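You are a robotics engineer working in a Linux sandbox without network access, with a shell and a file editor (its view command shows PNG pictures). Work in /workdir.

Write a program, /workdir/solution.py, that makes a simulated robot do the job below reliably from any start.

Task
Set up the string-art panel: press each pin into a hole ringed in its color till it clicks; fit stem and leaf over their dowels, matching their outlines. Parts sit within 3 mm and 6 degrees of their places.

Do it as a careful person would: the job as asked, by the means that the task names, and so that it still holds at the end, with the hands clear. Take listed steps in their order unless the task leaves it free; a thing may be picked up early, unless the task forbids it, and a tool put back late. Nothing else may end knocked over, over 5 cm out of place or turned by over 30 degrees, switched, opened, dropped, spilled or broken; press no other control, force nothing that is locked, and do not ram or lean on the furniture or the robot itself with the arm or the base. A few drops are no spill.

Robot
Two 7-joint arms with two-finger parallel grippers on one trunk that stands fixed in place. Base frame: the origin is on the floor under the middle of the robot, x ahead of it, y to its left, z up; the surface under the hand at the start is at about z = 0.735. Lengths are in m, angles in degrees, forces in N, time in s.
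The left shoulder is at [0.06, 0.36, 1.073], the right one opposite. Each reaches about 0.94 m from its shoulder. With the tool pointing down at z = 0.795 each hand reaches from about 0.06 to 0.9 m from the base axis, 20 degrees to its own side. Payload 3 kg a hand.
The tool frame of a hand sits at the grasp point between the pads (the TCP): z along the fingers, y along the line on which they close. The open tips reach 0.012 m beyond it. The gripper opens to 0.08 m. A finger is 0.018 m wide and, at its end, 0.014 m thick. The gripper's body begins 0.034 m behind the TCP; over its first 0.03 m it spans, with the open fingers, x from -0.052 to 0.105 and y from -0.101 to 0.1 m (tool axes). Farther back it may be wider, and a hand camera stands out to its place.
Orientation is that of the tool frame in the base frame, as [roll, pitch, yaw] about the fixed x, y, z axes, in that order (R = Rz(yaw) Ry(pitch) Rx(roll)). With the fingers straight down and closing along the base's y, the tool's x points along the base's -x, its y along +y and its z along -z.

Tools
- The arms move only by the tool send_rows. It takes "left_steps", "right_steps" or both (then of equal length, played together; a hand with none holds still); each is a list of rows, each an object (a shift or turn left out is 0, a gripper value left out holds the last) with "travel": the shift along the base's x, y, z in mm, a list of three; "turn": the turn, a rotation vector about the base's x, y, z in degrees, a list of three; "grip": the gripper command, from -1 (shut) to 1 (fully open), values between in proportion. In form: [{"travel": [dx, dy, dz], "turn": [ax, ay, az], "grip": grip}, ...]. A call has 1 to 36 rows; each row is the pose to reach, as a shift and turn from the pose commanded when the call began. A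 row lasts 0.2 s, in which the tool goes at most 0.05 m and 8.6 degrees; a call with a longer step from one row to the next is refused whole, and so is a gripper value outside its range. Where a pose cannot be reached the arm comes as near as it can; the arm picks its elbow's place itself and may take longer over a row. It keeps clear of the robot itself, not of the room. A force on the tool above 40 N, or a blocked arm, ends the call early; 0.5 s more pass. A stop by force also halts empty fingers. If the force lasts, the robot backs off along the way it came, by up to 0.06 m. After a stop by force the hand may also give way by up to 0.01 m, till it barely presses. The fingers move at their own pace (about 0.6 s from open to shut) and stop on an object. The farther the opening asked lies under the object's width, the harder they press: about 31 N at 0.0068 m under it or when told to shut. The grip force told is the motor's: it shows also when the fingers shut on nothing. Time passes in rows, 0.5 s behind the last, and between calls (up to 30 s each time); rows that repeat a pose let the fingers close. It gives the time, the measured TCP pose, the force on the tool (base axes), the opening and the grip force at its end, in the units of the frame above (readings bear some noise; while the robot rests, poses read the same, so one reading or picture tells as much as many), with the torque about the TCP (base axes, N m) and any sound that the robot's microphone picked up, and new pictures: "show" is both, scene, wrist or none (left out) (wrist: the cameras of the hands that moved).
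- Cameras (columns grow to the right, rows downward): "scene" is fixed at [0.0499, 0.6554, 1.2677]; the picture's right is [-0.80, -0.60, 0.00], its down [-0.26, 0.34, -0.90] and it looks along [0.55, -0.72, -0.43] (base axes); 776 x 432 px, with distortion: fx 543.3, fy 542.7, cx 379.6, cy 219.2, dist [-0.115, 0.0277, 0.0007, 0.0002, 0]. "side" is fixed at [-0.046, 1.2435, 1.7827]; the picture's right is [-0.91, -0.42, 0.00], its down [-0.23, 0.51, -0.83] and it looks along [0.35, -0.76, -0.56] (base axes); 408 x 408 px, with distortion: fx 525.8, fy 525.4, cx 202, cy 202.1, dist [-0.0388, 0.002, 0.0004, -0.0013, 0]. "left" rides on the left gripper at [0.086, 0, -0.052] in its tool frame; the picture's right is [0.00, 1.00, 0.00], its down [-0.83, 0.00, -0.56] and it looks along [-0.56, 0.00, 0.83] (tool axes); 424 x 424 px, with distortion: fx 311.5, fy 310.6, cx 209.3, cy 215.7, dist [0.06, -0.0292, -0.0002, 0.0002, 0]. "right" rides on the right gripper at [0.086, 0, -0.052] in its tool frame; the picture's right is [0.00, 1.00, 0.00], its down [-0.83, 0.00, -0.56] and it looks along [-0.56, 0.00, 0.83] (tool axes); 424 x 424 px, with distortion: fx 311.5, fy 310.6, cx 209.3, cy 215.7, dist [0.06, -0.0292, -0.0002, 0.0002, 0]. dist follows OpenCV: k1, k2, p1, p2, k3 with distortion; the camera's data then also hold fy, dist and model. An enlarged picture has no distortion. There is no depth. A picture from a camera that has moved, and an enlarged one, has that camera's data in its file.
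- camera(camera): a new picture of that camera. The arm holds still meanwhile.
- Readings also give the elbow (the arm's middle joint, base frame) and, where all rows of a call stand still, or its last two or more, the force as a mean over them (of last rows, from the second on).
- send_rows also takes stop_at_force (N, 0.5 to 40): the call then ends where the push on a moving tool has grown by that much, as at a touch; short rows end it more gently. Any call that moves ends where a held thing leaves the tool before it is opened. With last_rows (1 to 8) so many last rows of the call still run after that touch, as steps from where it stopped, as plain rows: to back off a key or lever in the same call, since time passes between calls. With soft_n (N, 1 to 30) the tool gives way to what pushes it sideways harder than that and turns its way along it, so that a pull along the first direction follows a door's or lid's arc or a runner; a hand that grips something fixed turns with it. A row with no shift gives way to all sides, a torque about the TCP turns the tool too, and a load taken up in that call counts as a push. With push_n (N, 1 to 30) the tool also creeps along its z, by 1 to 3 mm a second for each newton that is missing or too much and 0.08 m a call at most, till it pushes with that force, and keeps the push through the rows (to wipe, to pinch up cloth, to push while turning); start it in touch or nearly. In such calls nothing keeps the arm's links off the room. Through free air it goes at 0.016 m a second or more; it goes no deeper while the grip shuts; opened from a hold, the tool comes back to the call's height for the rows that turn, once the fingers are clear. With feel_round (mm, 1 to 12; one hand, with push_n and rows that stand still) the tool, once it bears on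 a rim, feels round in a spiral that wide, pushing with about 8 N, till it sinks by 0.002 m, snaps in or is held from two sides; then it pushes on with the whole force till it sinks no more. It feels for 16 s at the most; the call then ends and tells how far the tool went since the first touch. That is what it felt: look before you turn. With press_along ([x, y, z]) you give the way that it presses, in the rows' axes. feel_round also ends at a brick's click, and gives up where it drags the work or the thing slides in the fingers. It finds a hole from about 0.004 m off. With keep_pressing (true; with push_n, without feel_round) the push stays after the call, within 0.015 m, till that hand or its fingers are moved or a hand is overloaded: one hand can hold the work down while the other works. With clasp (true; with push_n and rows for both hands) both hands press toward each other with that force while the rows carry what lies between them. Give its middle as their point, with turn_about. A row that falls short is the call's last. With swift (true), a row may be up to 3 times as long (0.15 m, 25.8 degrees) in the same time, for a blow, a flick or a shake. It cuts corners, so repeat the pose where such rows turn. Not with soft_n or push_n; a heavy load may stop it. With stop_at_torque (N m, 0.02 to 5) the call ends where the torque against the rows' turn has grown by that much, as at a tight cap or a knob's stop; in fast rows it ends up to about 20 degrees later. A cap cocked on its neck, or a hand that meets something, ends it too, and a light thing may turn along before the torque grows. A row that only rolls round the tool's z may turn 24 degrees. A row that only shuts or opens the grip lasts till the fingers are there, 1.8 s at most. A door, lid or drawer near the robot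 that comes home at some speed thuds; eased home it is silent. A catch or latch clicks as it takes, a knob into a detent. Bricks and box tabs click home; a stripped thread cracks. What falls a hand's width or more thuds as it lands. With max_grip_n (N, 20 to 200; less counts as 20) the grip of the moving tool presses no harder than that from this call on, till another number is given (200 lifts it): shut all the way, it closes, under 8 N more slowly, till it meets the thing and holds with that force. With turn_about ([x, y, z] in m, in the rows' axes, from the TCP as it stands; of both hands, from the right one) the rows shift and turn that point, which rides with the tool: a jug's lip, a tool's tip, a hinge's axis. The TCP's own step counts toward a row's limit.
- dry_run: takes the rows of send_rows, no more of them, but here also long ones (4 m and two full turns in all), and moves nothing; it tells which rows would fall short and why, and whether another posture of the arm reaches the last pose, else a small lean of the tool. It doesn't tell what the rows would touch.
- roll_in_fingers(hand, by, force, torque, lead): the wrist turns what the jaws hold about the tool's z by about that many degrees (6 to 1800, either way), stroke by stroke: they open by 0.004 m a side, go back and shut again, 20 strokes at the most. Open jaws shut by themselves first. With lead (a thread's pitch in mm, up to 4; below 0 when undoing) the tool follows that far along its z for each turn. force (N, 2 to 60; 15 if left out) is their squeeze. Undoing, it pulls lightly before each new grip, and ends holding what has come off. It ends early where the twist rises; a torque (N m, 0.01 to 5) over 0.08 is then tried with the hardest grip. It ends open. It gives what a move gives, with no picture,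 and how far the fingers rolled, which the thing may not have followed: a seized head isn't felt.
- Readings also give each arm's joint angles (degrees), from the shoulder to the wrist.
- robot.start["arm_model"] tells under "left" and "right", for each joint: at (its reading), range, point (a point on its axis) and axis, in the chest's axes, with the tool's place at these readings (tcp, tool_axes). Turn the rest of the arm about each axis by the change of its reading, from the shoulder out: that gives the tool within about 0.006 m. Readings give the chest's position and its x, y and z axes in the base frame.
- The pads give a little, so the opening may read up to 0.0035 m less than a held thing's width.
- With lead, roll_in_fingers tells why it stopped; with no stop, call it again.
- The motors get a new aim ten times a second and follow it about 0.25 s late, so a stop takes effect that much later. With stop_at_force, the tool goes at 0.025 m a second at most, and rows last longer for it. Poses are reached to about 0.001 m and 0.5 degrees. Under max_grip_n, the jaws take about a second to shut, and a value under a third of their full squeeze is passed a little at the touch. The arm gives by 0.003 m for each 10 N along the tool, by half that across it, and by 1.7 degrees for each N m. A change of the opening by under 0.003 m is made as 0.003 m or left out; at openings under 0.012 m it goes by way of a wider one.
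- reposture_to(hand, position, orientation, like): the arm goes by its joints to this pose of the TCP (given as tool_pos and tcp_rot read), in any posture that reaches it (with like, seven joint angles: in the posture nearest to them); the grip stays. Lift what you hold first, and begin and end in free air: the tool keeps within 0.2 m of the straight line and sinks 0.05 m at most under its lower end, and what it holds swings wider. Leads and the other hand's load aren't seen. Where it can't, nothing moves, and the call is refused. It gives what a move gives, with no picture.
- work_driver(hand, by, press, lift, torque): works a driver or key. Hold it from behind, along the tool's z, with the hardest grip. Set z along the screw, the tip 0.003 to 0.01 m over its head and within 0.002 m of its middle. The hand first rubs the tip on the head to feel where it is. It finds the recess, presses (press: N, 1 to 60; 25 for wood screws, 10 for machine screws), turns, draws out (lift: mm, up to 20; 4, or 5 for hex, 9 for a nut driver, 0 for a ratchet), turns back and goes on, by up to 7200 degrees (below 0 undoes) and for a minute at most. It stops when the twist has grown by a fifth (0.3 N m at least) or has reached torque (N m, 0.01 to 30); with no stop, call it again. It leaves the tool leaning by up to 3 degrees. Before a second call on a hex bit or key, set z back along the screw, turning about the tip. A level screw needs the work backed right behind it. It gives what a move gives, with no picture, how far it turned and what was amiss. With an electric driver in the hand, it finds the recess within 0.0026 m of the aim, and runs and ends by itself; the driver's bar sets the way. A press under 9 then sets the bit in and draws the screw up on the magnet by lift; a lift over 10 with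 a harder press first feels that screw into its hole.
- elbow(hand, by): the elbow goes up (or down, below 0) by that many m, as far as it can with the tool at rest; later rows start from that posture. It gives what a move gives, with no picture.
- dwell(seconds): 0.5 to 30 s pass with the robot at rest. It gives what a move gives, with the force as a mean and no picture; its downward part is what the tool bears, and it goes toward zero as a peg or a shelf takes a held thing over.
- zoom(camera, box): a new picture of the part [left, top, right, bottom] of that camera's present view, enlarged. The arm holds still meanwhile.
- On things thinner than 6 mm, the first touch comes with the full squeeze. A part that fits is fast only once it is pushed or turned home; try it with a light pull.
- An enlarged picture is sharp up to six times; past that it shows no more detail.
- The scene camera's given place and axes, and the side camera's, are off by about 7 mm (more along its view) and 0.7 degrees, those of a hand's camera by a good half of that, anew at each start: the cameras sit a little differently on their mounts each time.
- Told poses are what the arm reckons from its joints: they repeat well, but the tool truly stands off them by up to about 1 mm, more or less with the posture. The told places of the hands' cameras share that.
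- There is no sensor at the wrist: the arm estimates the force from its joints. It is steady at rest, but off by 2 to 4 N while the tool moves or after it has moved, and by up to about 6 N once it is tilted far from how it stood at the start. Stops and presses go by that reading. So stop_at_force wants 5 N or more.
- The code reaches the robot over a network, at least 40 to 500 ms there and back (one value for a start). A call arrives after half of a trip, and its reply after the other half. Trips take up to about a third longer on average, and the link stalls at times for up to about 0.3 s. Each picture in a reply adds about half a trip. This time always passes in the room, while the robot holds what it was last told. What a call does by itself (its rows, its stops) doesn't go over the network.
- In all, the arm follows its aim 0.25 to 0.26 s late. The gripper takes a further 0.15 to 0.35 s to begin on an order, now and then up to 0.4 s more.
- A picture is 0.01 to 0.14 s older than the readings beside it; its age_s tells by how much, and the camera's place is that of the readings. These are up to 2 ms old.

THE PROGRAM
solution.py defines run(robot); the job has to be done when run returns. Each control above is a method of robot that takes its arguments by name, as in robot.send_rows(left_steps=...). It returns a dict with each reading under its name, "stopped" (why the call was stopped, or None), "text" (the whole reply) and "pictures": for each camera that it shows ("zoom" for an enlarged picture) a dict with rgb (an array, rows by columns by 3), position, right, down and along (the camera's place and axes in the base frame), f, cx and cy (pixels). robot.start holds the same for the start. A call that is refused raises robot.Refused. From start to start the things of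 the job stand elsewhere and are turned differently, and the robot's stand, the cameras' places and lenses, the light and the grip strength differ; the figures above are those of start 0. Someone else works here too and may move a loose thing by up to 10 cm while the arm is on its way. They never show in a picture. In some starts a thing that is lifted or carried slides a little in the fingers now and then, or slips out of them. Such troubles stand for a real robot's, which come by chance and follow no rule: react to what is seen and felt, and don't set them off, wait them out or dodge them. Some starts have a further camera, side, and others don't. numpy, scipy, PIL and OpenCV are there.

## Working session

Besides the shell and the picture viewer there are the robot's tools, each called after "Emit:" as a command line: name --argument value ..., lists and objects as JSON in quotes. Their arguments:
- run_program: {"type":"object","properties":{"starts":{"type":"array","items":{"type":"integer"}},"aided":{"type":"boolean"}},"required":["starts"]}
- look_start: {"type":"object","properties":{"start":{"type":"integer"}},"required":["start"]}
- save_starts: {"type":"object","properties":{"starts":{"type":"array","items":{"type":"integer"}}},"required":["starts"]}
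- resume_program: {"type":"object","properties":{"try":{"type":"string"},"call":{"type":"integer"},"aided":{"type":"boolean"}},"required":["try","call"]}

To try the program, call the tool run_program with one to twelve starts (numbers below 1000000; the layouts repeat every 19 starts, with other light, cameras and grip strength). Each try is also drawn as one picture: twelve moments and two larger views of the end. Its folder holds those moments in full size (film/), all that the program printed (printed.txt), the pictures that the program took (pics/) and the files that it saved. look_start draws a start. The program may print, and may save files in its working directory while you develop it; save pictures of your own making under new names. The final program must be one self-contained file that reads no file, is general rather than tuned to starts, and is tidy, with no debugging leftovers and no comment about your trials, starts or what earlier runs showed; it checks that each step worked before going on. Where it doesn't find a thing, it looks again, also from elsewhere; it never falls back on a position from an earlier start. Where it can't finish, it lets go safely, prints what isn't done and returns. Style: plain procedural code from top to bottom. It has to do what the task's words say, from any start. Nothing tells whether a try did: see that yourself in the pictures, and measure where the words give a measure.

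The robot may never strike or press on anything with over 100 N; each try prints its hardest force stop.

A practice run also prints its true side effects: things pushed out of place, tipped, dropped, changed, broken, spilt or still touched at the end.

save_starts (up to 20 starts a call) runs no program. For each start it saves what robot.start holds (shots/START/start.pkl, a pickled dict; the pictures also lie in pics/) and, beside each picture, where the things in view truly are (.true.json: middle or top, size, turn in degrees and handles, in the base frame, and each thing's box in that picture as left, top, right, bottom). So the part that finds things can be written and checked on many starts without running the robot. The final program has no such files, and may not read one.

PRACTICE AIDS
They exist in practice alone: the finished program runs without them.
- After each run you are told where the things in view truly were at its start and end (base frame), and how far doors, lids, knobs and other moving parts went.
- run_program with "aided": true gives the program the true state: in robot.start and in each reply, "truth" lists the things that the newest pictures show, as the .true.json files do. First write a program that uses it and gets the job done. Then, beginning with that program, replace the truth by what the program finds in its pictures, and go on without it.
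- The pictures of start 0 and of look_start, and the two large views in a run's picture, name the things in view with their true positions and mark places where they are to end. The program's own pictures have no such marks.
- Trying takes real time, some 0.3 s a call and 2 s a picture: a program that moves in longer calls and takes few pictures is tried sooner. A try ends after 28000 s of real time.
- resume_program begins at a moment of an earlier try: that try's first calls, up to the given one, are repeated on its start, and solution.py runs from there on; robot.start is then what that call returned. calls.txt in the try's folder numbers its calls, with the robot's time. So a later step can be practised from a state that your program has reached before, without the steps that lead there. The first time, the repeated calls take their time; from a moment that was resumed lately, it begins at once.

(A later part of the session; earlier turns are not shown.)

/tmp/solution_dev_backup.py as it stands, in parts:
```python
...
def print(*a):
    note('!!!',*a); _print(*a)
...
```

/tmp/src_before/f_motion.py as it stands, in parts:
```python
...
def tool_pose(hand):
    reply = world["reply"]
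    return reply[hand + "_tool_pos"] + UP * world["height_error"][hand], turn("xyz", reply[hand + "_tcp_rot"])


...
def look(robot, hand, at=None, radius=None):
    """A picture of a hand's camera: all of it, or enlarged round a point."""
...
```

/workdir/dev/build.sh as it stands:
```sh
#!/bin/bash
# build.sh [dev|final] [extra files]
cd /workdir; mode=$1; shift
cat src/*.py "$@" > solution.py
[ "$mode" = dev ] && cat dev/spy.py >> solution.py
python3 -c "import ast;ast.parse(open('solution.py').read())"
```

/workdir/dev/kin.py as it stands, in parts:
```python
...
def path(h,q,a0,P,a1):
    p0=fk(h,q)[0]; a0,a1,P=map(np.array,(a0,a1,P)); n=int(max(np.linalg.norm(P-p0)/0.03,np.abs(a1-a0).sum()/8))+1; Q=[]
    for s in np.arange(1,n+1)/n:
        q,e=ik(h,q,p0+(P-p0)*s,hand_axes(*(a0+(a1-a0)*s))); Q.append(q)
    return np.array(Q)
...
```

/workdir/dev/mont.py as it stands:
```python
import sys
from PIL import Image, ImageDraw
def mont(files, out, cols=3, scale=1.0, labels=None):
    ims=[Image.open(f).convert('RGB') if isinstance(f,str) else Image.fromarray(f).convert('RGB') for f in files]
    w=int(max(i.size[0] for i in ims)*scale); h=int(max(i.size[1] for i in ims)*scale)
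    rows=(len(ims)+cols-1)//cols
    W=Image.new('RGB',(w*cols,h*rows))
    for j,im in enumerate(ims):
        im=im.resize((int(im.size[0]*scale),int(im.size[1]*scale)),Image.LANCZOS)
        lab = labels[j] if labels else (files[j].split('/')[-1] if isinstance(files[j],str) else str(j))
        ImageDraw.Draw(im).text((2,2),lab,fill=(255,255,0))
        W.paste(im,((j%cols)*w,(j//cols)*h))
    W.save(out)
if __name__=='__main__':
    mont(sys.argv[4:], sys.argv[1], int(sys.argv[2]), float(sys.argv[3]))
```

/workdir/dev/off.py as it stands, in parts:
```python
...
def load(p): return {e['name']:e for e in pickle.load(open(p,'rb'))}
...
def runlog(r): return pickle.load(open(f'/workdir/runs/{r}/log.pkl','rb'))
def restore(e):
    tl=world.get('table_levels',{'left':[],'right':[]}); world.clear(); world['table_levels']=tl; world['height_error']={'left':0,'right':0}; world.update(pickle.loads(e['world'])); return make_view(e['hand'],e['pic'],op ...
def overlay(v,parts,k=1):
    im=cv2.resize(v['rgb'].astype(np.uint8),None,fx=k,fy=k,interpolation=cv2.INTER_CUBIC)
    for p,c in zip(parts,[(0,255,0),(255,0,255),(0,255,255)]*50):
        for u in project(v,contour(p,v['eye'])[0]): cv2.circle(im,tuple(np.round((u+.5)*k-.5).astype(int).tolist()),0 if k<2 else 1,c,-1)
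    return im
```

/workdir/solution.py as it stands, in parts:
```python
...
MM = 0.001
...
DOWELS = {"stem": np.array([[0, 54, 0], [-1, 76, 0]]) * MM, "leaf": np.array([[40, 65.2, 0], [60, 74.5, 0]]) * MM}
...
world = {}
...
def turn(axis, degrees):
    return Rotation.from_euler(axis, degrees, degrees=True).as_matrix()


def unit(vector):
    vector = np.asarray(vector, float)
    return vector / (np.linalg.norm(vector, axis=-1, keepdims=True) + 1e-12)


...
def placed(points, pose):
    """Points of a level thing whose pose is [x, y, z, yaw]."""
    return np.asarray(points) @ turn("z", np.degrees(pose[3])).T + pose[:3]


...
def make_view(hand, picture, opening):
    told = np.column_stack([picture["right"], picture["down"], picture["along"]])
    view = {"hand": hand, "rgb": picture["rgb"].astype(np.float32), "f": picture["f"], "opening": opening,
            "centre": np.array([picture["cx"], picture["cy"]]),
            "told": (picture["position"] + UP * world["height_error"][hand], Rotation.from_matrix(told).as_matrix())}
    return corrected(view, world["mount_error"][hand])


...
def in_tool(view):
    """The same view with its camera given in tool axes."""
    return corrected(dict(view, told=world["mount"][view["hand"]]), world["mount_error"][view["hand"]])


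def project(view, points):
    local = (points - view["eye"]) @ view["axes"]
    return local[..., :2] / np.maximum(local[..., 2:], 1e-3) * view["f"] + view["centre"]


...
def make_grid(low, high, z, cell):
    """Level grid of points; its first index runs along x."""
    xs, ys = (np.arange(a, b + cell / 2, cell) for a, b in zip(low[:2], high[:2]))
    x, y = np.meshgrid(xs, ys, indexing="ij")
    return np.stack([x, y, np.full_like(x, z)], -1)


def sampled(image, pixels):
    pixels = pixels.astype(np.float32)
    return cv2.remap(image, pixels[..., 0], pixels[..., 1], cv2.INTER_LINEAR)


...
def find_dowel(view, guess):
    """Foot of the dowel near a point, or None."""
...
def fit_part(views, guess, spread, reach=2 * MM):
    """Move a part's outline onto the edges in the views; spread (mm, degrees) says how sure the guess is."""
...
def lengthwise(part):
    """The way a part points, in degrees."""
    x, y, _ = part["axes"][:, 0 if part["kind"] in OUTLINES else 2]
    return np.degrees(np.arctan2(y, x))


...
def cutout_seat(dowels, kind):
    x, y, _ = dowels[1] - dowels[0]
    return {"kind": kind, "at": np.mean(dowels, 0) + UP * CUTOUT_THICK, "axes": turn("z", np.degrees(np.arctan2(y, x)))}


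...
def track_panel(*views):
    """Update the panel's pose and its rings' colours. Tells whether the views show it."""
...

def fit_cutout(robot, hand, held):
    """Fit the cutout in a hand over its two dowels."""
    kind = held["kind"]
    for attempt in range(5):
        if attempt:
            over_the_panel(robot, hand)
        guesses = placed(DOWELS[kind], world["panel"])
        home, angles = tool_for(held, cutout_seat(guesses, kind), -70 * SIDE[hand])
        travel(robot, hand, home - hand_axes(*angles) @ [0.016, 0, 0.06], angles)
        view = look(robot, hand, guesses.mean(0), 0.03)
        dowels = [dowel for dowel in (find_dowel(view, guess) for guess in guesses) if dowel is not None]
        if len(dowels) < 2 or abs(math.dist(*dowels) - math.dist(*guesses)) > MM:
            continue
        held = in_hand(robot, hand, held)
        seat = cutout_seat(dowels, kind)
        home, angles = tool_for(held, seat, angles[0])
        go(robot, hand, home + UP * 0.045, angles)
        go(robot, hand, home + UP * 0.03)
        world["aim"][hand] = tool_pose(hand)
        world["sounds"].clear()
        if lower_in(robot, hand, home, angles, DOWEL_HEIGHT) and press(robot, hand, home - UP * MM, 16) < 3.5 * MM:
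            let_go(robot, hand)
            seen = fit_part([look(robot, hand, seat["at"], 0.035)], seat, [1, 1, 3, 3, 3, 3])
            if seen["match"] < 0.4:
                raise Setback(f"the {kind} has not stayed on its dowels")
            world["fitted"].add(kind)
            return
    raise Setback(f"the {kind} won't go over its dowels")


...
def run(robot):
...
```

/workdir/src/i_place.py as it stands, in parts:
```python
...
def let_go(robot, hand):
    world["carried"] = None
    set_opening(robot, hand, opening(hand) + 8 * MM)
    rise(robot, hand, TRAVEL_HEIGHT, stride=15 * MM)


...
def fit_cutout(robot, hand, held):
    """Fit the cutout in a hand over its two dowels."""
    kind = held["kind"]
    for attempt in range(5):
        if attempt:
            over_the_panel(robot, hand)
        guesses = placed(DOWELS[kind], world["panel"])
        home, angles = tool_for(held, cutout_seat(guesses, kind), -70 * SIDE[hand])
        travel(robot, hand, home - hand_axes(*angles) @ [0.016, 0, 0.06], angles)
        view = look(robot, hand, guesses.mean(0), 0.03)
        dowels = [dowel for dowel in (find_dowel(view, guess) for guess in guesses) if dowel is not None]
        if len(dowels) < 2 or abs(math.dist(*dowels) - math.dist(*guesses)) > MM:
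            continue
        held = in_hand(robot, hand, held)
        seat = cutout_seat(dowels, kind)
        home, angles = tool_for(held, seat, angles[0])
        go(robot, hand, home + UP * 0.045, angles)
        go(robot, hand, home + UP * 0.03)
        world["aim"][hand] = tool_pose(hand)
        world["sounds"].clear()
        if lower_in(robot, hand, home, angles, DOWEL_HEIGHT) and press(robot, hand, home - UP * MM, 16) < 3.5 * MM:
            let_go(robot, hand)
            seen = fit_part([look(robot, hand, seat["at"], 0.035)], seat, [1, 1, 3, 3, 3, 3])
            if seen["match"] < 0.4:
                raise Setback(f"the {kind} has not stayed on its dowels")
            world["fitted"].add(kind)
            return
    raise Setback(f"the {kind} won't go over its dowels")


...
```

View /tmp/s107.png

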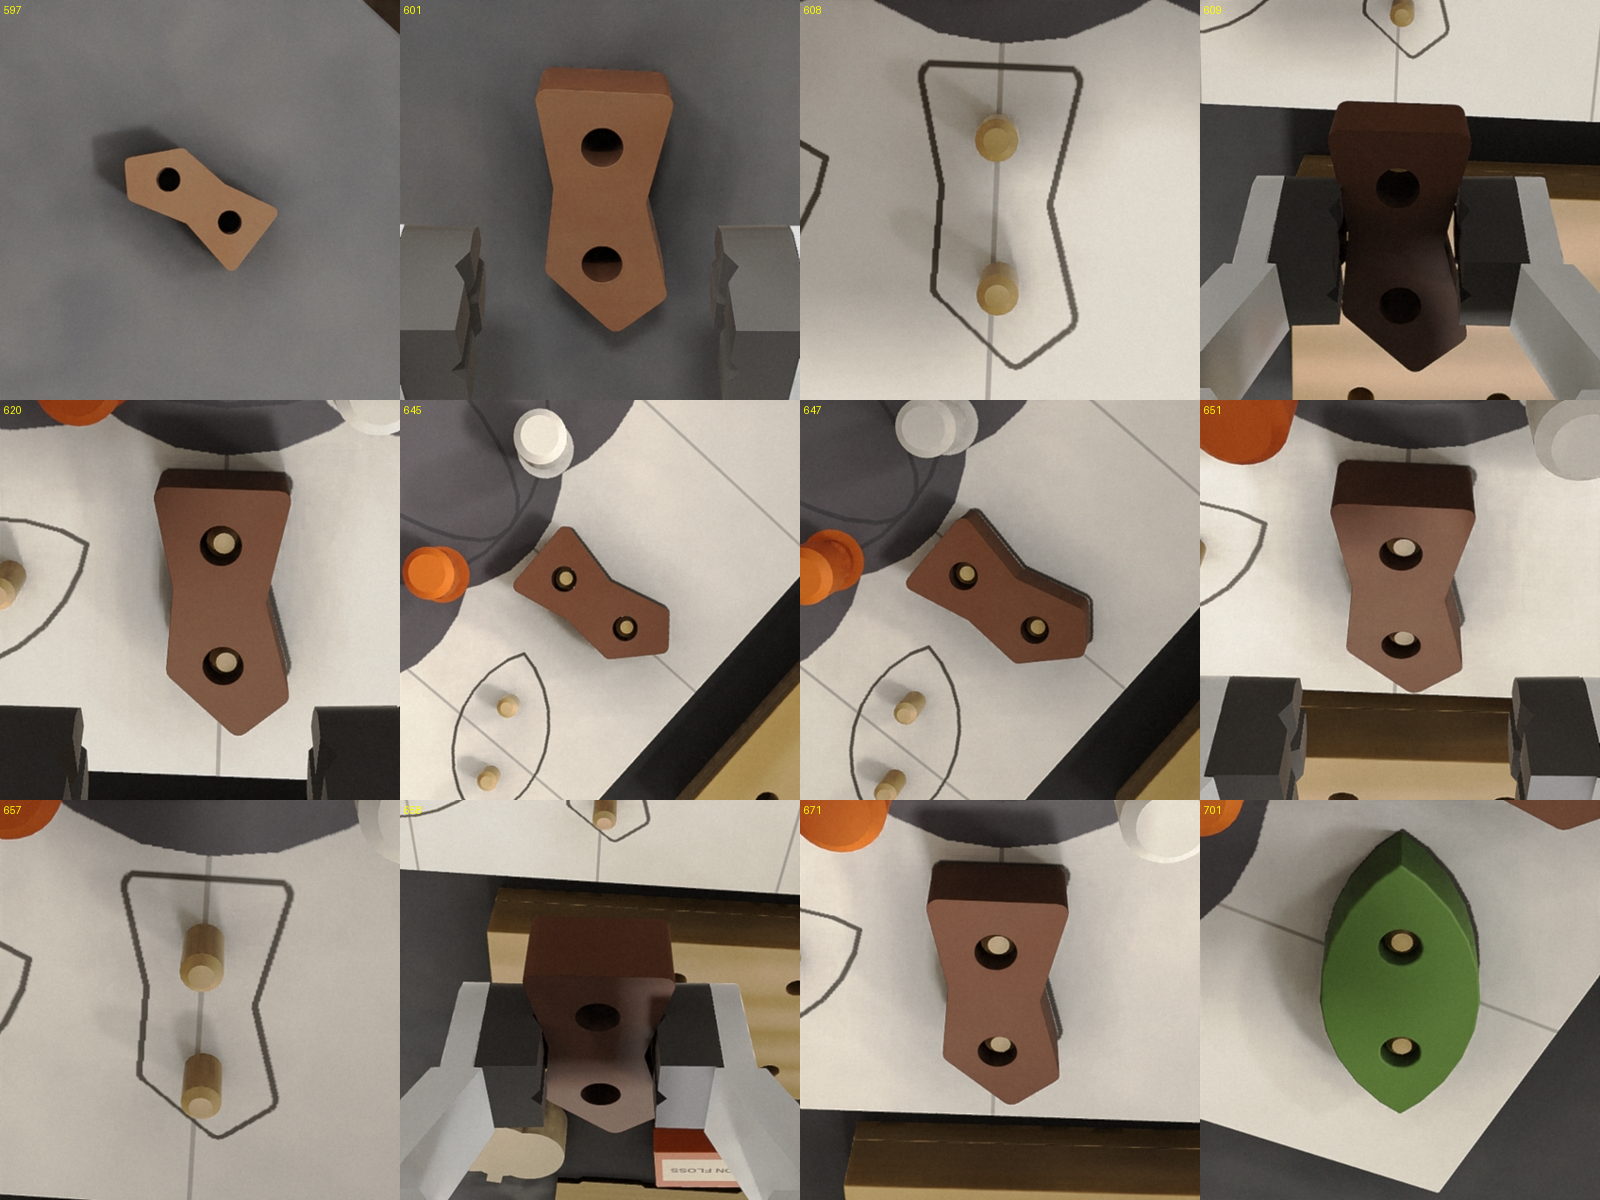

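```bash
cd /workdir && cat runs/022_start107/pics/620_zoom.json; echo; cat dev/off.py | head -60; cat dev/spy.py; cat dev/n.sh dev/ev.sh; ls runs/022_start107/pics | grep png | tr '\n' ' '
```

```text
{"position": [0.565, -0.1725, 0.9061], "right": [-0.9995, -0.0077, -0.0306], "down": [-0.0137, 0.9791, 0.2027], "along": [0.0284, 0.203, -0.9788], "f": 973.5, "cx": 219.0, "cy": 31.0, "age_s": 0.03}
# offline harness: loads src parts into one namespace + survey logs
import glob, pickle, time, os, sys
for _f in sorted(glob.glob('/workdir/src/*.py')): exec(compile(open(_f).read(), _f, 'exec'))
from mont import mont
np.set_printoptions(precision=4, suppress=True, linewidth=200)
def load(p): return {e['name']:e for e in pickle.load(open(p,'rb'))}
def survey_log(s): return load(f'/workdir/runs/00{4 if s<10 else 5}_start{s}/log.pkl')
def truth(L):
    d={}
    for e in L.values():
        for t in e['reply'].get('truth',[]): d[(t['name'],tuple(t['centre']))]=t
    return list(d.values())
def reset(L):
    world.clear(); world.update(filled=set(),unpressed={},table_levels={'left':[],'right':[]},height_error={'left':0,'right':0}, table=0.735, mount_error={h:np.zeros(6) for h in ('left','right')}, mount={})
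    for h in ('left','right'):
        e=L[f'cal_{h}_0']; t=np.array(e['read'][h+'_tool_pos']); R=turn('xyz',e['read'][h+'_tcp_rot'])
        v=make_view(h,e['pic'],0.08); world['mount'][h]=(R.T@(v['eye']-t), R.T@v['axes'])
def V(L,name):
    h=name.split('_')[1]; return make_view(h,L[name]['pic'],L[name]['read'][h+'_width'])
def SV(L,suffix=('',)): return [V(L,f'sv_{h}_{k}{x}') for h in ('left','right') for k in range(4) for x in suffix]
def setup(s):
    L=survey_log(s); reset(L); c=pickle.load(open(f'/workdir/dev/cal{s}.pkl','rb'))
    world['mount_error']=c['err']; world['panel']=c['pose']; return L
def runlog(r): return pickle.load(open(f'/workdir/runs/{r}/log.pkl','rb'))
def restore(e):
    tl=world.get('table_levels',{'left':[],'right':[]}); world.clear(); world['table_levels']=tl; world['height_error']={'left':0,'right':0}; world.update(pickle.loads(e['world'])); return make_view(e['hand'],e['pic'],opening(e['hand']))
def overlay(v,parts,k=1):
    im=cv2.resize(v['rgb'].astype(np.uint8),None,fx=k,fy=k,interpolation=cv2.INTER_CUBIC)
    for p,c in zip(parts,[(0,255,0),(255,0,255),(0,255,255)]*50):
        for u in project(v,contour(p,v['eye'])[0]): cv2.circle(im,tuple(np.round((u+.5)*k-.5).astype(int).tolist()),0 if k<2 else 1,c,-1)
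    return im
# ---- development wrapper (never part of the final program)
import pickle, time, traceback
DEVLOG = []
def note(*a):
    with open('notes.txt','a') as f: _print(*a, file=f)
class Spy:
    def __init__(s, robot): s.robot=robot; s.start=robot.start; s.Refused=robot.Refused; s.n=0
    def __getattr__(s, name):
        def call(**kw):
            r=getattr(s.robot,name)(**kw); s.n+=1
            who='/'.join(f.name for f in traceback.extract_stack()[:-1] if f.name in globals() and f.name not in ('send','run','dev_run','move','go'))
            if name=='send_rows':
                for h in ('left','right'):
                    if h+'_steps' in kw:
                        extra={k:v for k,v in r.items() if not k.startswith(('left','right','chest')) and k not in ('text','clock','pictures','truth') and v is not None}
                        note(s.n,r['clock'],who,h[0].upper(),len(kw[h+'_steps']),r[h+'_tool_pos'],hand_angles(turn('xyz',r[h+'_tcp_rot']),0).round(1).tolist(),'F',r[h+'_wrist_force'],'w',r[h+'_width'],r[h+'_gripper_force'],'q',[round(q) for q in r[h+'_joint angles']],extra or '')
            elif name=='zoom':
                DEVLOG.append(dict(n=s.n,who=who,hand=kw['camera'],pic=r['pictures']['zoom'],truth=r.get('truth'),bare=np.packbits(world['bare']) if 'pick' in who else None,world=pickle.dumps({k:(v if k!='reply' else {a:b for a,b in v.items() if a!='pictures'}) for k,v in world.items() if k not in ('bare','sounds')})))
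                note(s.n,who,'zoom',kw['camera'],kw['box'])
            else: note(s.n,r['clock'],who,name,kw.get('hand'),r.get('stopped'),r.get(kw.get('hand','')+'_joint angles'))
            return r
        return call
_fit_part=fit_part
def fit_part(views,guess,spread,reach=2*MM):
    p=_fit_part(views,guess,spread,reach)
    if DEVLOG: DEVLOG[-1].setdefault('fits',[]).append((guess,spread,p))
    if not {'survey','take_stock','in_hand'}&{f.name for f in traceback.extract_stack()}: show_fit('fit',p,guess)
    return p
def show_fit(w,p,guess): note('  ',w,p['kind'],(p['at']*1000).round(1).tolist(),'ax',p['axes'][:,0 if p['kind'] in OUTLINES else 2].round(3).tolist(),'d',((p['at']-guess['at'])*1000).round(1).tolist(),'m %.2f'%p['match'],'s %.2f'%p.get('score',0))
_in_hand=in_hand
def in_hand(robot,hand,guess):
    p=_in_hand(robot,hand,guess); show_fit('held',p,guess); return p
_print=print
def print(*a):
    note('!!!',*a); _print(*a)
dev_run=run
def run(robot):
    t=time.time()
    try: dev_run(Spy(robot))
    finally:
        pickle.dump(DEVLOG,open('log.pkl','wb')); note('real time',time.time()-t)
#!/bin/bash
# n.sh run from to [width] : compact notes between line numbers (Q=1 keeps joints)
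q='s/ q \[[-0-9, ]*\]//'; [ -n "$Q" ] && q='s/ F \[[-0-9., ]*\] w [0-9.]* [0-9.]*//'
sed -n "$2,$3p" /workdir/runs/$1/notes.txt | sed "s/place_all\///; s/attempt_step\///; s/handle\///; s/'hardest press of base, trunk or arm so far': '[0-9]* N',\? \?//; s/'stops so far': [0-9]*//; $q; s/{}//; s/stopped in row/row/; s/the force on the tool changed by as much as was asked/force/; s/; the commanded pose.*//; s/, / /g; s/insert_pin/ins/; s/set_opening/grip/; s/'stopped': //; s/{\?'[0-9]* the hardest at [0-9]* N'}\?//" | cut -c1-${4:-170}
#!/bin/bash
# ev.sh run [from to]: events of a run
grep -n "!!!\|thud\|left the tool\|blocked\|its limit\|real time" /workdir/runs/$1/notes.txt | sed "s/place_all\///; s/attempt_step\///; s/handle\///; s/'hardest press of base, trunk or arm so far': '[0-9]* N',\? \?//; s/'stops so far': [0-9]*//; s/ F \[.* q \[[-0-9, ]*\]//; s/{}//; s/stopped in row/row/; s/; the commanded pose.*//; s/'stopped': //; s/Setback: //" | cut -c1-170 | sed -n "${2:-1},${3:-200}p"
000_left.png 000_right.png 000_scene.png 000_side.png 006_zoom.png 008_zoom.png 011_zoom.png 014_zoom.png 021_zoom.png 023_zoom.png 026_zoom.png 028_zoom.png 031_zoom.png 033_zoom.png 036_zoom.png 038_zoom.png 042_zoom.png 045_zoom.png 047_zoom.png 050_zoom.png 054_zoom.png 057_zoom.png 062_zoom.png 076_zoom.png 090_zoom.png 091_zoom.png 120_zoom.png 125_zoom.png 135_zoom.png 148_zoom.png 149_zoom.png 165_zoom.png 169_zoom.png 180_zoom.png 192_zoom.png 193_zoom.png 220_zoom.png 225_zoom.png 235_zoom.png 246_zoom.png 247_zoom.png 274_zoom.png 279_zoom.png 289_zoom.png 300_zoom.png 301_zoom.png 315_zoom.png 320_zoom.png 329_zoom.png 340_zoom.png 341_zoom.png 356_zoom.png 360_zoom.png 369_zoom.png 380_zoom.png 381_zoom.png 408_zoom.png 413_zoom.png 423_zoom.png 434_zoom.png 435_zoom.png 461_zoom.png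 465_zoom.png 475_zoom.png 480_zoom.png 489_zoom.png 500_zoom.png 501_zoom.png 526_zoom.png 531_zoom.png 541_zoom.png 545_zoom.png 556_zoom.png 566_zoom.png 567_zoom.png 594_zoom.png 597_zoom.png 601_zoom.png 608_zoom.png 609_zoom.png 620_zoom.png 623_zoom.png 625_zoom.png 627_zoom.png 629_zoom.png 634_zoom.png 636_zoom.png 638_zoom.png 640_zoom.png 645_zoom.png 647_zoom.png 651_zoom.png 657_zoom.png 658_zoom.png 671_zoom.png 673_zoom.png 675_zoom.png 680_zoom.png 686_zoom.png 687_zoom.png 701_zoom.png 
```

```bash
cd /workdir && cp solution.py dev/final_v1.py && cat > dev/colours.py <<'EOF'
# colours.py out.png run... : the panel from the program's own pictures, before and after, unwarped to a plan view
import sys, glob, json, re, numpy as np, cv2
for _f in sorted(glob.glob('/workdir/src/*.py')): exec(compile(open(_f).read(), _f, 'exec'))
def view(p):
    j=json.load(open(p)); 
    return dict(eye=np.array(j['position']),axes=np.column_stack([j['right'],j['down'],j['along']]),f=j['f'],centre=np.array([j['cx'],j['cy']]),path=p[:-4]+'png')
tiles=[]
for r in sys.argv[2:]:
    vs=[view(p) for p in sorted(glob.glob(f'/workdir/runs/{r}/pics/*_zoom.json'),key=lambda p:int(re.findall(r'(\d+)_zoom',p)[0]))]
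    full=[v for v in vs if v['f']<400 and 1.03<v['eye'][2]<1.06 and v['axes'][2,2]<-0.97]
    pair=[]
    for v in (full[0],full[-1]):
        im=cv2.imread(v['path']); g=make_grid(v['eye']-0.125,v['eye']+0.125,0.753,0.0008)[::-1,::-1]
        pair.append(sampled(im,project(v,g))[:312,:312])
    t=np.hstack(pair); cv2.putText(t,r,(4,16),0,0.55,(0,255,255),1); tiles.append(t)
while len(tiles)%2: tiles.append(tiles[0]*0)
cv2.imwrite(sys.argv[1],np.vstack([np.hstack(tiles[i:i+2]) for i in range(0,len(tiles),2)]))
EOF
python3 dev/colours.py /tmp/col.png $(cd runs; ls -d 022_*) && dev/build.sh dev
```

```text
(no output)
```

View /tmp/col.png

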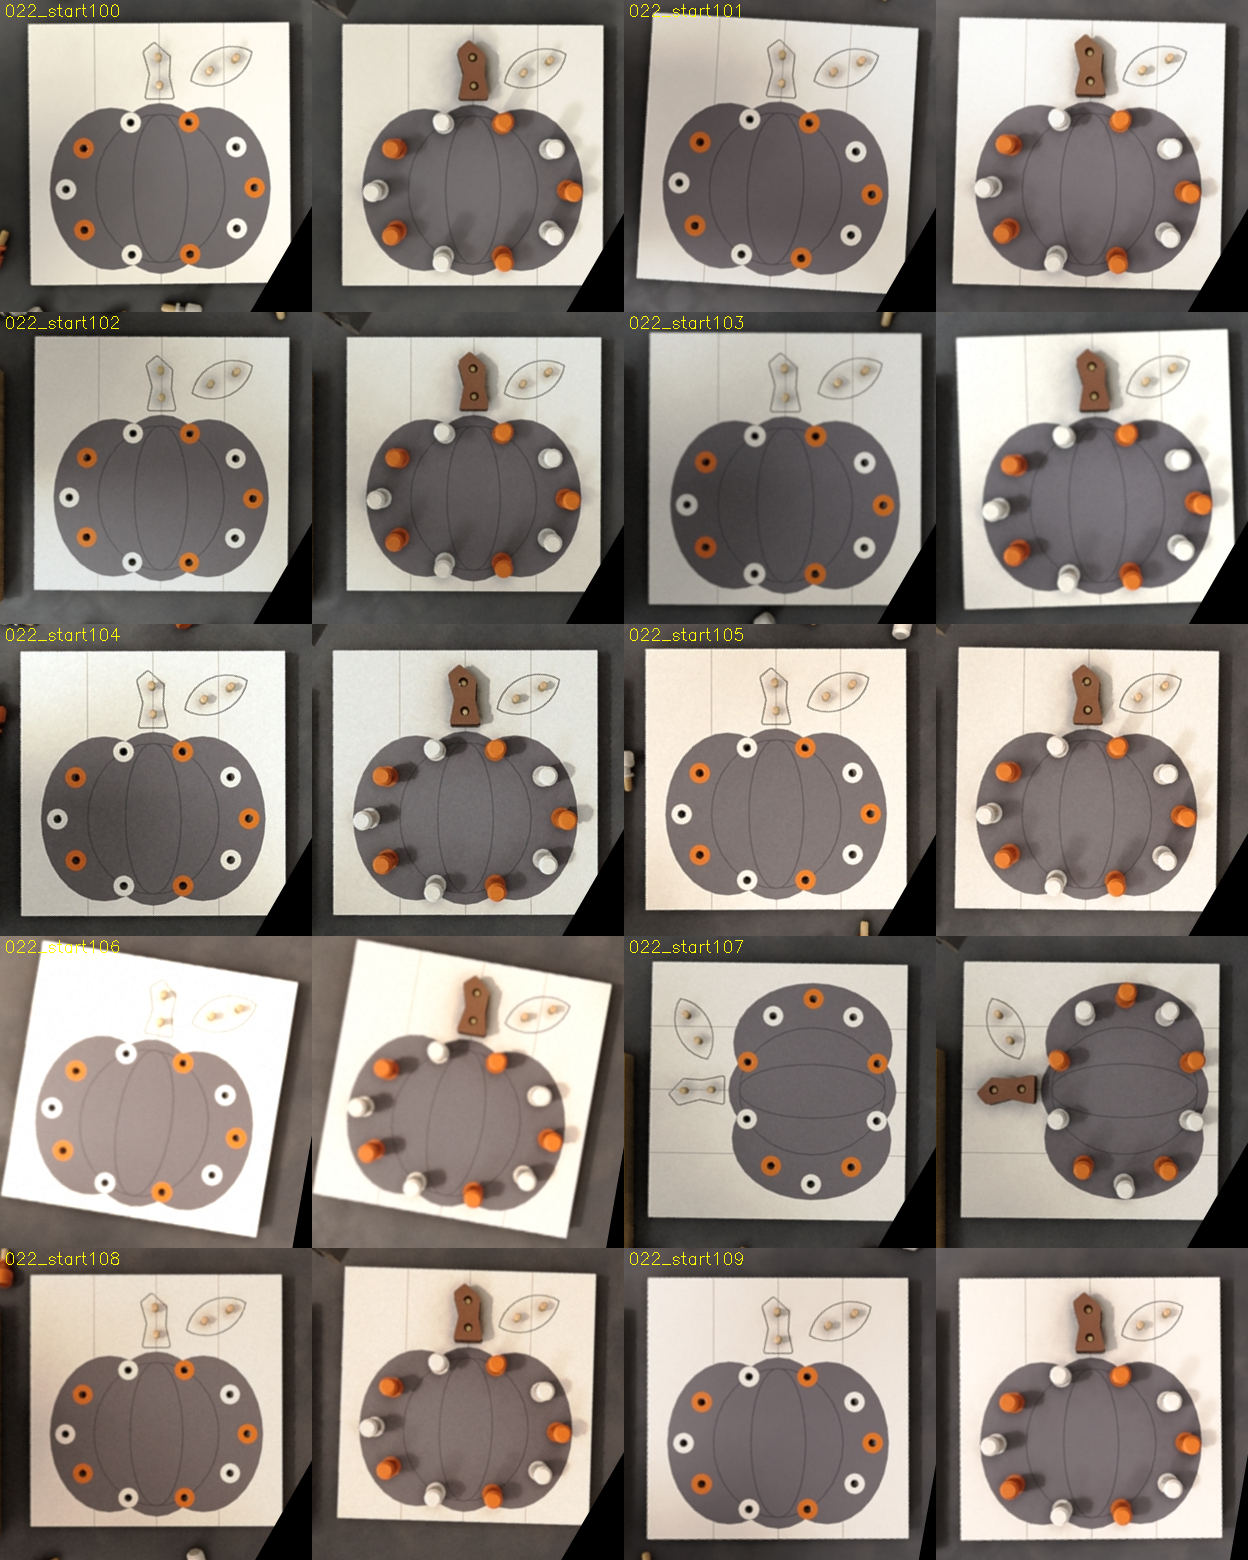

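Emit:
run_program --starts '[107]' --aided true

```text
start 107: the program ran to its end; ended at 1063 s after 600 calls; force stops 0; side effects: none; picture: runs/023_start107/film.png
truly, at the start (base frame, m): string-art panel middle [0.567, -0.178, 0.749], turned -1.0 degrees; stem cutout middle [0.375, -0.404, 0.741], turned -177.0 degrees; leaf cutout middle [0.535, -0.376, 0.741], turned -22.0 degrees; string pin middle [0.331, -0.066, 0.741], turned -110.0 degrees; string pin middle [0.448, -0.334, 0.741], turned 145.0 degrees; string pin middle [0.425, -0.265, 0.741], turned -136.0 degrees; string pin middle [0.36, -0.214, 0.741], turned -88.0 degrees; string pin middle [0.346, -0.133, 0.741], turned 80.0 degrees; string pin middle [0.417, -0.143, 0.741], turned -72.0 degrees; string pin middle [0.389, -0.279, 0.741], turned 147.0 degrees; string pin middle [0.677, -0.019, 0.741], turned -29.0 degrees; string pin middle [0.364, 0.006, 0.741], turned -162.0 degrees; string pin middle [0.413, -0.075, 0.741], turned -140.0 degrees; pin holder middle [0.498, -0.01, 0.745], turned -90.0 degrees; pumpkin plaque middle [0.604, 0.101, 0.743], turned -10.0 degrees; floss pack middle [0.503, 0.102, 0.743], turned 7.0 degrees
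truly, at the end (base frame, m): string-art panel middle [0.569, -0.178, 0.749], turned -1.0 degrees; stem cutout middle [0.57, -0.112, 0.759], turned -1.0 degrees; leaf cutout middle [0.62, -0.109, 0.759], turned -156.0 degrees; string pin middle [0.591, -0.26, 0.758], turned -150.0 degrees; string pin middle [0.492, -0.205, 0.757], turned 57.0 degrees; string pin middle [0.593, -0.153, 0.758], turned -142.0 degrees; string pin middle [0.63, -0.174, 0.757], turned -142.0 degrees; string pin middle [0.644, -0.208, 0.758], turned 60.0 degrees; string pin middle [0.544, -0.259, 0.758], turned 36.0 degrees; string pin middle [0.506, -0.238, 0.758], turned 56.0 degrees; string pin middle [0.629, -0.24, 0.758], turned -120.0 degrees; string pin middle [0.507, -0.172, 0.757], turned 51.0 degrees; string pin middle [0.546, -0.152, 0.758], turned -131.0 degrees; kit box back wall middle [0.508, 0.447, 0.736], turned to -0.0 degrees (shut 90.0, open 0.0); kit box middle [0.508, 0.343, 0.736], turned 0.0 degrees; kit box left side middle [0.405, 0.343, 0.736], turned to -0.0 degrees (shut 90.0, open 0.0)
truly, parts that move: kit box right side turns from 90 (shut) to 0 (open) degrees: -0 at the start, -0 to -0 on the way, -0 at the end; kit box front wall turns from 90 (shut) to 0 (open) degrees: -0 at the start, -0 to -0 on the way, -0 at the end; kit box inner wall turns from 90 (shut) to 0 (open) degrees: -0 at the start, -0 to -0 on the way, -0 at the end; kit box wall top turns from 90 (shut) to 0 (open) degrees: -0 at the start, -0 to -0 on the way, -0 at the end; kit box right front ear turns from 90 (shut) to 0 (open) degrees: -0 at the start, -0 to -0 on the way, -0 at the end; kit box back wall turns from 90 (shut) to 0 (open) degrees: -0 at the start, -0 to -0 on the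 way, -0 at the end; kit box left side turns from 90 (shut) to 0 (open) degrees: -0 at the start, -0 to -0 on the way, -0 at the end
The panel is set up.
```

```bash
cd /workdir && cp dev/final_v1.py solution.py && grep -n "fit_cutout\|held stem\|held leaf\|fit stem\|fit leaf" runs/023_start107/notes.txt | head -3; n=$(grep -n "fit_cutout" runs/023_start107/notes.txt | head -1 | cut -d: -f1); dev/n.sh 023_start107 $((n-14)) $((n+24)) 190
cat > dev/t33.py <<'EOF'
exec(open('/workdir/dev/off.py').read())
import json
from PIL import Image
L=runlog('023_start107')
es=[e for e in L if 'fit_cutout' in e['who']]
e=es[0]; v0=restore(e); print(e['hand'],world['mount_error'],world['height_error'],world['panel'])
def pv(n,op=0.02,hand='right'):
    j=json.load(open(f'/workdir/runs/022_start107/pics/{n}_zoom.json'))
    j={k:np.array(x) if isinstance(x,list) else x for k,x in j.items()}
    j['rgb']=np.array(Image.open(f'/workdir/runs/022_start107/pics/{n}_zoom.png').convert('RGB'))
    return make_view(hand,j,op)
track_panel(pv(594)); print('panel',world['panel'])
v=pv(608); g=placed(DOWELS['stem'],world['panel']); d=[find_dowel(v,x) for x in g]; print(g,d)
seat=cutout_seat(d,'stem'); print(seat['at'],lengthwise(seat))
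v2=pv(620,0.03); s=fit_part([v2],seat,[1,1,3,3,3,3]); print(s['at'],s['match'],lengthwise(s))
s2=fit_part([v2],seat,[4,4,1,3,3,3],5*MM); print(s2['at'],s2['match'],lengthwise(s2))
vh=pv(609); t=in_tool(vh)
guess=es[1]['fits'][3*14//2-1][0]
fits=[]
across = np.cross(unit(guess["at"] - t["eye"]), [0, 1, 0])
for tilt, shift, reach in itertools.product((-9,0,9), range(-3,4), (0.75 * MM, 2 * MM)):
    nudged = dict(guess, at=guess["at"] + across * shift * MM, axes=turn("y", tilt) @ guess["axes"])
    fits.append(fit_part([t], nudged, [5, 1, 5, 4, 10, 6], reach))
fits.sort(key=lambda f:-f['match'])
print('guess',guess['at']*1000,guess['axes'][:,0])
for f in fits[:8]: print(f['at']*1000,f['axes'][:,0],f['axes'][:,2],f['match'])
track_panel(pv(673)); print('panel after',world['panel'])
ims=[overlay(v,[seat]),overlay(t,[fits[0]]),overlay(v2,[seat,s,s2])]
Image.fromarray(np.hstack(ims)).save('/tmp/o.png')
EOF
cd dev && python3 t33.py
```

```text
596:   fit stem [374.6, -402.6, 746.9] ax [0.105, -0.994, 0.007] d [0.1, 0.0, -0.1] m 0.99 s 0.98
601:   fit stem [374.6, -402.6, 746.9] ax [0.105, -0.994, 0.01] d [0.0, -0.1, -0.1] m 0.98 s 0.98
605:551 979.4 place_all/attempt_step/handle/fit_cutout/travel/rise R 2 [0.3752, -0.4032, 0.7884] [-84.2, 22.4, 0.2] F [0.2, -0.9, -1.8] w 0.0187 27.2 q [7, 10, -16, 159, 56, 30, 21] 
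539 959.1 over_the_panel/hover/travel R 6 [0.5958 -0.1274 0.9609] [60.0 23.8 -0.4] F [-0.5 0.0 -1.1] w 0.0 20.6 
540 over_the_panel/look zoom right [0 0 424 424]
541 962.7 inspect/hover/travel R 11 [0.4181 -0.3656 0.9039] [40.4 23.8 -0.3] F [-0.2 1.1 -0.3] w 0.0 20.2 
542 964.2 inspect/hover/tuck_elbow reposture_to right None [16.8 -4.5 -12.3 149.6 -17.4 56.0 -23.2]
543 inspect/look_for/look zoom right [131 85 283 237]
   fit stem [374.6 -402.6 746.9] ax [0.105 -0.994 0.007] d [0.1 0.0 -0.1] m 0.99 s 0.98
544 966.5 pick/grip R 2 [0.4183 -0.3653 0.9039] [40.4 23.8 -0.3] F [-0.4 0.8 -0.6] w 0.033 0.0 
545 970.7 pick/travel R 17 [0.3744 -0.4026 0.8248] [-83.9 21.8 0.1] F [0.5 -0.3 -1.3] w 0.033 0.1 
546 972.5 pick/travel R 5 [0.3746 -0.4024 0.7811] [-83.9 21.8 0.1] F [1.3 -0.5 -0.4] w 0.033 0.0 
547 pick/look zoom right [125 217 289 381]
   fit stem [374.6 -402.6 746.9] ax [0.105 -0.994 0.01] d [0.0 -0.1 -0.1] m 0.98 s 0.98
548 975.0 pick R 3 [0.3753 -0.4026 0.7511] [-84.2 22.4 0.2] F [-0.2 -0.1 -0.1] w 0.033 0.0 
549 976.6 pick/grip R 2 [0.3753 -0.4026 0.7512] [-84.2 22.4 0.2] F [-0.1 -0.1 0.0] w 0.0187 27.2 
550 978.2 pick/rise R 4 [0.3751 -0.4032 0.7782] [-84.2 22.4 0.2] F [0.7 -0.4 -2.4] w 0.0187 27.0 
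551 979.4 fit_cutout/travel/rise R 2 [0.3752 -0.4032 0.7884] [-84.2 22.4 0.2] F [0.2 -0.9 -1.8] w 0.0187 27.2 
552 982.7 fit_cutout/travel R 13 [0.4744 -0.2327 0.8038] [7.4 22.8 0.4] F [-0.7 -0.6 -0.4] w 0.0187 27.3 
553 985.9 fit_cutout/travel R 12 [0.5661 -0.0753 0.8176] [91.4 23.0 1.3] F [-0.1 -1.0 0.1] w 0.0187 27.0 
554 fit_cutout/look zoom right [148 141 268 261]
555 fit_cutout/in_hand/in_hand/look zoom right [104 220 308 424]
   held stem [-1.7 -0.5 4.0] ax [-0.922 0.018 -0.386] d [-0.0 -0.5 -0.0] m 0.88 s 0.00
556 989.9 fit_cutout R 3 [0.5692 -0.1131 0.8139] [90.4 23.0 1.7] F [0.1 -0.1 0.5] w 0.0187 27.2 
557 991.1 fit_cutout R 2 [0.5694 -0.1128 0.7992] [90.4 23.0 1.7] F [0.2 -1.7 0.6] w 0.0187 26.8 
558 993.1 fit_cutout/lower_in R 6 [0.5694 -0.1121 0.7823] [90.5 22.5 2.1] F [-0.3 -2.4 0.6] w 0.0187 27.0 
559 995.6 fit_cutout/lower_in R 8 [0.5689 -0.1128 0.7697] [90.5 22.5 2.1] F [-0.6 -1.0 1.0] w 0.0187 27.1 
560 996.7 fit_cutout/press R 2 [0.569 -0.1126 0.7692] [90.4 22.5 2.0] F [-1.0 -1.5 4.6] w 0.0187 26.7 
561 997.9 fit_cutout/press R 2 [0.5691 -0.1126 0.7692] [90.5 22.5 2.1] F [-1.0 -0.9 9.9] w 0.0187 26.6 
562 999.0 fit_cutout/press R 2 [0.5693 -0.1124 0.7692] [90.5 22.5 2.1] F [-1.2 -1.1 11.4] w 0.0186 26.9 
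563 1000.2 fit_cutout/press R 2 [0.5696 -0.1123 0.7687] [90.4 22.5 2.0] F [-1.9 -1.8 15.4] w 0.0186 27.1 
564 1001.3 fit_cutout/press R 2 [0.5695 -0.1125 0.7681] [90.7 22.4 2.3] F [1.2 0.1 16.8] w 0.0186 26.7 
565 1002.9 fit_cutout/press R 4 [0.5695 -0.1124 0.7681] [90.9 22.4 2.1] F [-0.5 -0.9 1.3] w 0.0187 27.2 
566 1004.2 fit_cutout/let_go/grip R 2 [0.5695 -0.1124 0.7682] [90.9 22.5 2.1] F [-0.7 -1.1 1.3] w 0.0266 0.1 
567 1006.0 fit_cutout/let_go/rise R 5 [0.5696 -0.1123 0.8249] [90.9 22.4 2.2] F [0.0 -0.6 0.0] w 0.0267 0.2 
568 fit_cutout/look zoom right [143 207 281 345]
   fit stem [569.1 -113.0 765.4] ax [-0.035 0.999 -0.004] d [-0.7 -0.6 0.4] m 0.98 s 0.00
569 1008.4 over_the_panel/hover/travel R 6 [0.5969 -0.1286 0.9607] [60.1 23.9 0.3] F [-0.7 -0.6 -0.1] w 0.0267 0.1 
570 over_the_panel/look zoom right [0 0 424 424]
571 1011.4 inspect/hover/travel R 8 [0.5778 -0.3393 0.9043] [40.0 24.0 0.3] F [-0.9 0.6 -1.2] w 0.0267 0.0 
572 inspect/look_for/look zoom right [133 86 285 238]
   fit leaf [534.2 -375.5 747.0] ax [-0.927 0.374 -0.0] d [0.0 0.6 0.0] m 1.00 s 0.98
right {'left': array([ 0.0011, -0.0021, -0.0046, -0.    , -0.0011, -0.0017]), 'right': array([ 0.0006, -0.002 , -0.0078, -0.0043,  0.0001, -0.0036])} {'left': np.float64(-0.0008374176422245583), 'right': np.float64(1.5906730204351405e-05)} [ 0.568  -0.1785  0.753  -0.0107]
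panel [ 0.569  -0.1795  0.753  -0.0107]
[[ 0.5696 -0.1255  0.753 ]
 [ 0.5689 -0.1035  0.753 ]] [array([ 0.5698, -0.1246,  0.753 ]), array([ 0.569 , -0.1026,  0.753 ])]
[ 0.5694 -0.1136  0.765 ] 92.18195569092359
[ 0.5701 -0.1136  0.7648] 0.13733905579399142 91.73999355139674
[ 0.5655 -0.1136  0.7654] 0.9785407725321889 92.08969399398246
guess [-1.6419  0.      4.0371] [-0.9208  0.0042 -0.3901]
[-3.0141 -0.4524  4.0392] [-0.9222  0.0221 -0.386 ] [ 0.3851 -0.0346 -0.9222] 0.8969957081545065
[-3.0164 -0.452   4.0396] [-0.9222  0.0221 -0.386 ] [ 0.3852 -0.0343 -0.9222] 0.8969957081545065
[-3.0165 -0.4519  4.0396] [-0.9222  0.0221 -0.386 ] [ 0.3852 -0.0343 -0.9222] 0.8969957081545065
[-3.0156 -0.452   4.0385] [-0.9223  0.0221 -0.3859] [ 0.3851 -0.0343 -0.9222] 0.8969957081545065
[-3.0161 -0.4519  4.0389] [-0.9222  0.0221 -0.386 ] [ 0.3851 -0.0343 -0.9222] 0.8969957081545065
[-3.0186 -0.452   4.0407] [-0.9222  0.0221 -0.386 ] [ 0.3852 -0.0341 -0.9222] 0.8969957081545065
[-3.0151 -0.452   4.0378] [-0.9223  0.0221 -0.3859] [ 0.3851 -0.0343 -0.9222] 0.8969957081545065
[-3.0058 -0.4521  4.0276] [-0.9225  0.0221 -0.3853] [ 0.3845 -0.0343 -0.9225] 0.8969957081545065
panel after [ 0.563  -0.1785  0.753  -0.0107]
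```

View /tmp/o.png

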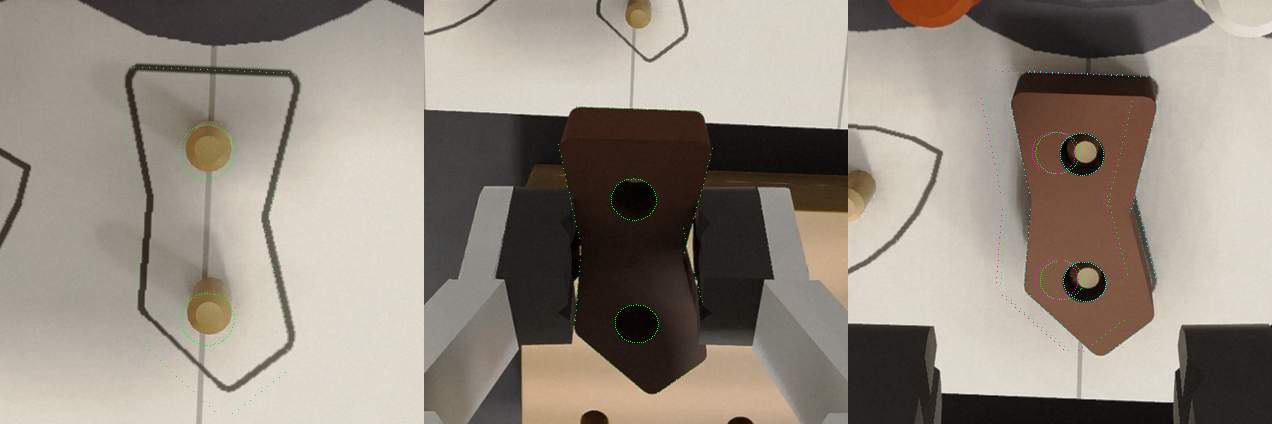

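```bash
cd /workdir && python3 - <<'EOF'
p='src/i_place.py'; s=open(p).read()
a='''< 3.5 * MM:
            let_go(robot, hand)
            seen = fit_part([look(robot, hand, seat["at"], 0.035)], seat, [1, 1, 3, 3, 3, 3])
'''
b='''< 3.5 * MM:
            seat["at"][:2] += (tool_pose(hand)[0] - home)[:2]
            let_go(robot, hand)
            seen = fit_part([look(robot, hand, seat["at"], 0.035)], seat, [2, 2, 2, 3, 3, 3], 3.5 * MM)
'''
assert s.count(a)==1; open(p,'w').write(s.replace(a,b))
EOF
cat > dev/t34.py <<'EOF'
exec(open('/workdir/dev/off.py').read())
for r in sorted(os.path.basename(p) for p in glob.glob('/workdir/runs/02[013]_*')):
    out=[]
    for e in runlog(r):
        if e['who'].endswith('fit_cutout/look') and 'fits' in e:
            v=restore(e); g,_,p=e['fits'][0]
            ms=[fit_part([v],dict(g,at=g['at']+np.array(d)*MM),[2,2,2,3,3,3],3.5*MM)['match'] for d in ([0,0,0],[2,0,0],[-2,0,0],[0,2,0],[0,-2,0])]
            out.append(f"{g['kind']} old {p['match']:.2f} new {np.round(ms,2)}")
        elif e['who'].endswith('fit_cutout/look'):
            v=restore(e); k=world['carried']['kind']; g=cutout_seat(placed(DOWELS[k],world['panel']),k)
            out.append(f"bare {fit_part([v],g,[2,2,2,3,3,3],3.5*MM)['match']:.2f}/{fit_part([v],g,[1,1,3,3,3,3])['match']:.2f}")
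    print(r,*out,sep=' | ')
EOF
cd dev && OMP_NUM_THREADS=1 python3 t34.py
```

```text
020_start21 | bare 0.38/0.40 | stem old 0.88 new [0.88 0.88 0.88 0.88 0.88] | bare 0.25/0.27 | leaf old 0.74 new [0.77 0.75 0.79 0.79 0.73]
020_start22 | bare 0.35/0.35 | stem old 0.86 new [0.86 0.85 0.85 0.86 0.85]
020_start23 | bare 0.42/0.37 | stem old 0.87 new [0.88 0.87 0.87 0.88 0.88] | bare 0.32/0.33 | leaf old 0.71 new [0.69 0.69 0.68 0.72 0.7 ]
020_start25 | bare 0.50/0.52 | stem old 0.95 new [0.95 0.95 0.94 0.95 0.94] | bare 0.38/0.42 | leaf old 0.90 new [0.88 0.86 0.88 0.85 0.9 ]
020_start27 | bare 0.37/0.47 | stem old 0.90 new [0.89 0.83 0.9  0.89 0.89] | bare 0.34/0.25 | leaf old 0.94 new [0.93 0.93 0.93 0.94 0.94]
020_start28 | bare 0.48/0.48 | stem old 0.75 new [0.79 0.8  0.77 0.8  0.79] | bare 0.27/0.29 | leaf old 0.80 new [0.75 0.77 0.79 0.81 0.77]
020_start34 | bare 0.48/0.49 | stem old 0.73 new [0.79 0.8  0.78 0.79 0.77] | bare 0.30/0.33 | leaf old 0.91 new [0.93 0.92 0.93 0.93 0.91]
020_start37 | bare 0.38/0.38 | stem old 0.90 new [0.85 0.9  0.85 0.85 0.85] | bare 0.33/0.39 | leaf old 0.92 new [0.91 0.92 0.9  0.93 0.91]
021_start22 | bare 0.42/0.43 | stem old 0.84 new [0.85 0.85 0.86 0.85 0.86] | bare 0.31/0.30 | leaf old 0.93 new [0.93 0.93 0.93 0.92 0.93]
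021_start24 | bare 0.32/0.32 | stem old 0.82 new [0.82 0.84 0.83 0.82 0.82] | bare 0.33/0.38 | leaf old 0.93 new [0.93 0.93 0.93 0.92 0.93]
021_start28 | bare 0.34/0.33 | stem old 0.79 new [0.8  0.81 0.79 0.8  0.8 ] | bare 0.36/0.37 | leaf old 0.94 new [0.95 0.94 0.94 0.94 0.94]
021_start32 | bare 0.42/0.42 | stem old 0.75 new [0.75 0.76 0.75 0.76 0.75] | bare 0.36/0.36 | leaf old 0.93 new [0.94 0.93 0.94 0.94 0.93]
021_start35 | bare 0.49/0.49 | stem old 0.86 new [0.86 0.83 0.87 0.86 0.85] | bare 0.33/0.33 | leaf old 0.94 new [0.93 0.94 0.94 0.94 0.94]
021_start36 | bare 0.36/0.37 | stem old 0.90 new [0.9 0.9 0.9 0.9 0.9] | bare 0.27/0.29 | leaf old 0.80 new [0.78 0.74 0.79 0.77 0.74]
021_start41 | bare 0.41/0.42 | stem old 0.90 new [0.9 0.9 0.9 0.9 0.9] | bare 0.30/0.35 | leaf old 0.87 new [0.87 0.87 0.88 0.89 0.88]
021_start47 | bare 0.42/0.40 | stem old 0.85 new [0.84 0.83 0.85 0.84 0.84] | bare 0.34/0.35 | leaf old 0.94 new [0.94 0.94 0.94 0.94 0.94]
023_start107 | bare 0.57/0.57 | stem old 0.98 new [0.98 0.98 0.97 0.98 0.97] | bare 0.23/0.21 | leaf old 0.78 new [0.81 0.81 0.81 0.81 0.81]
```

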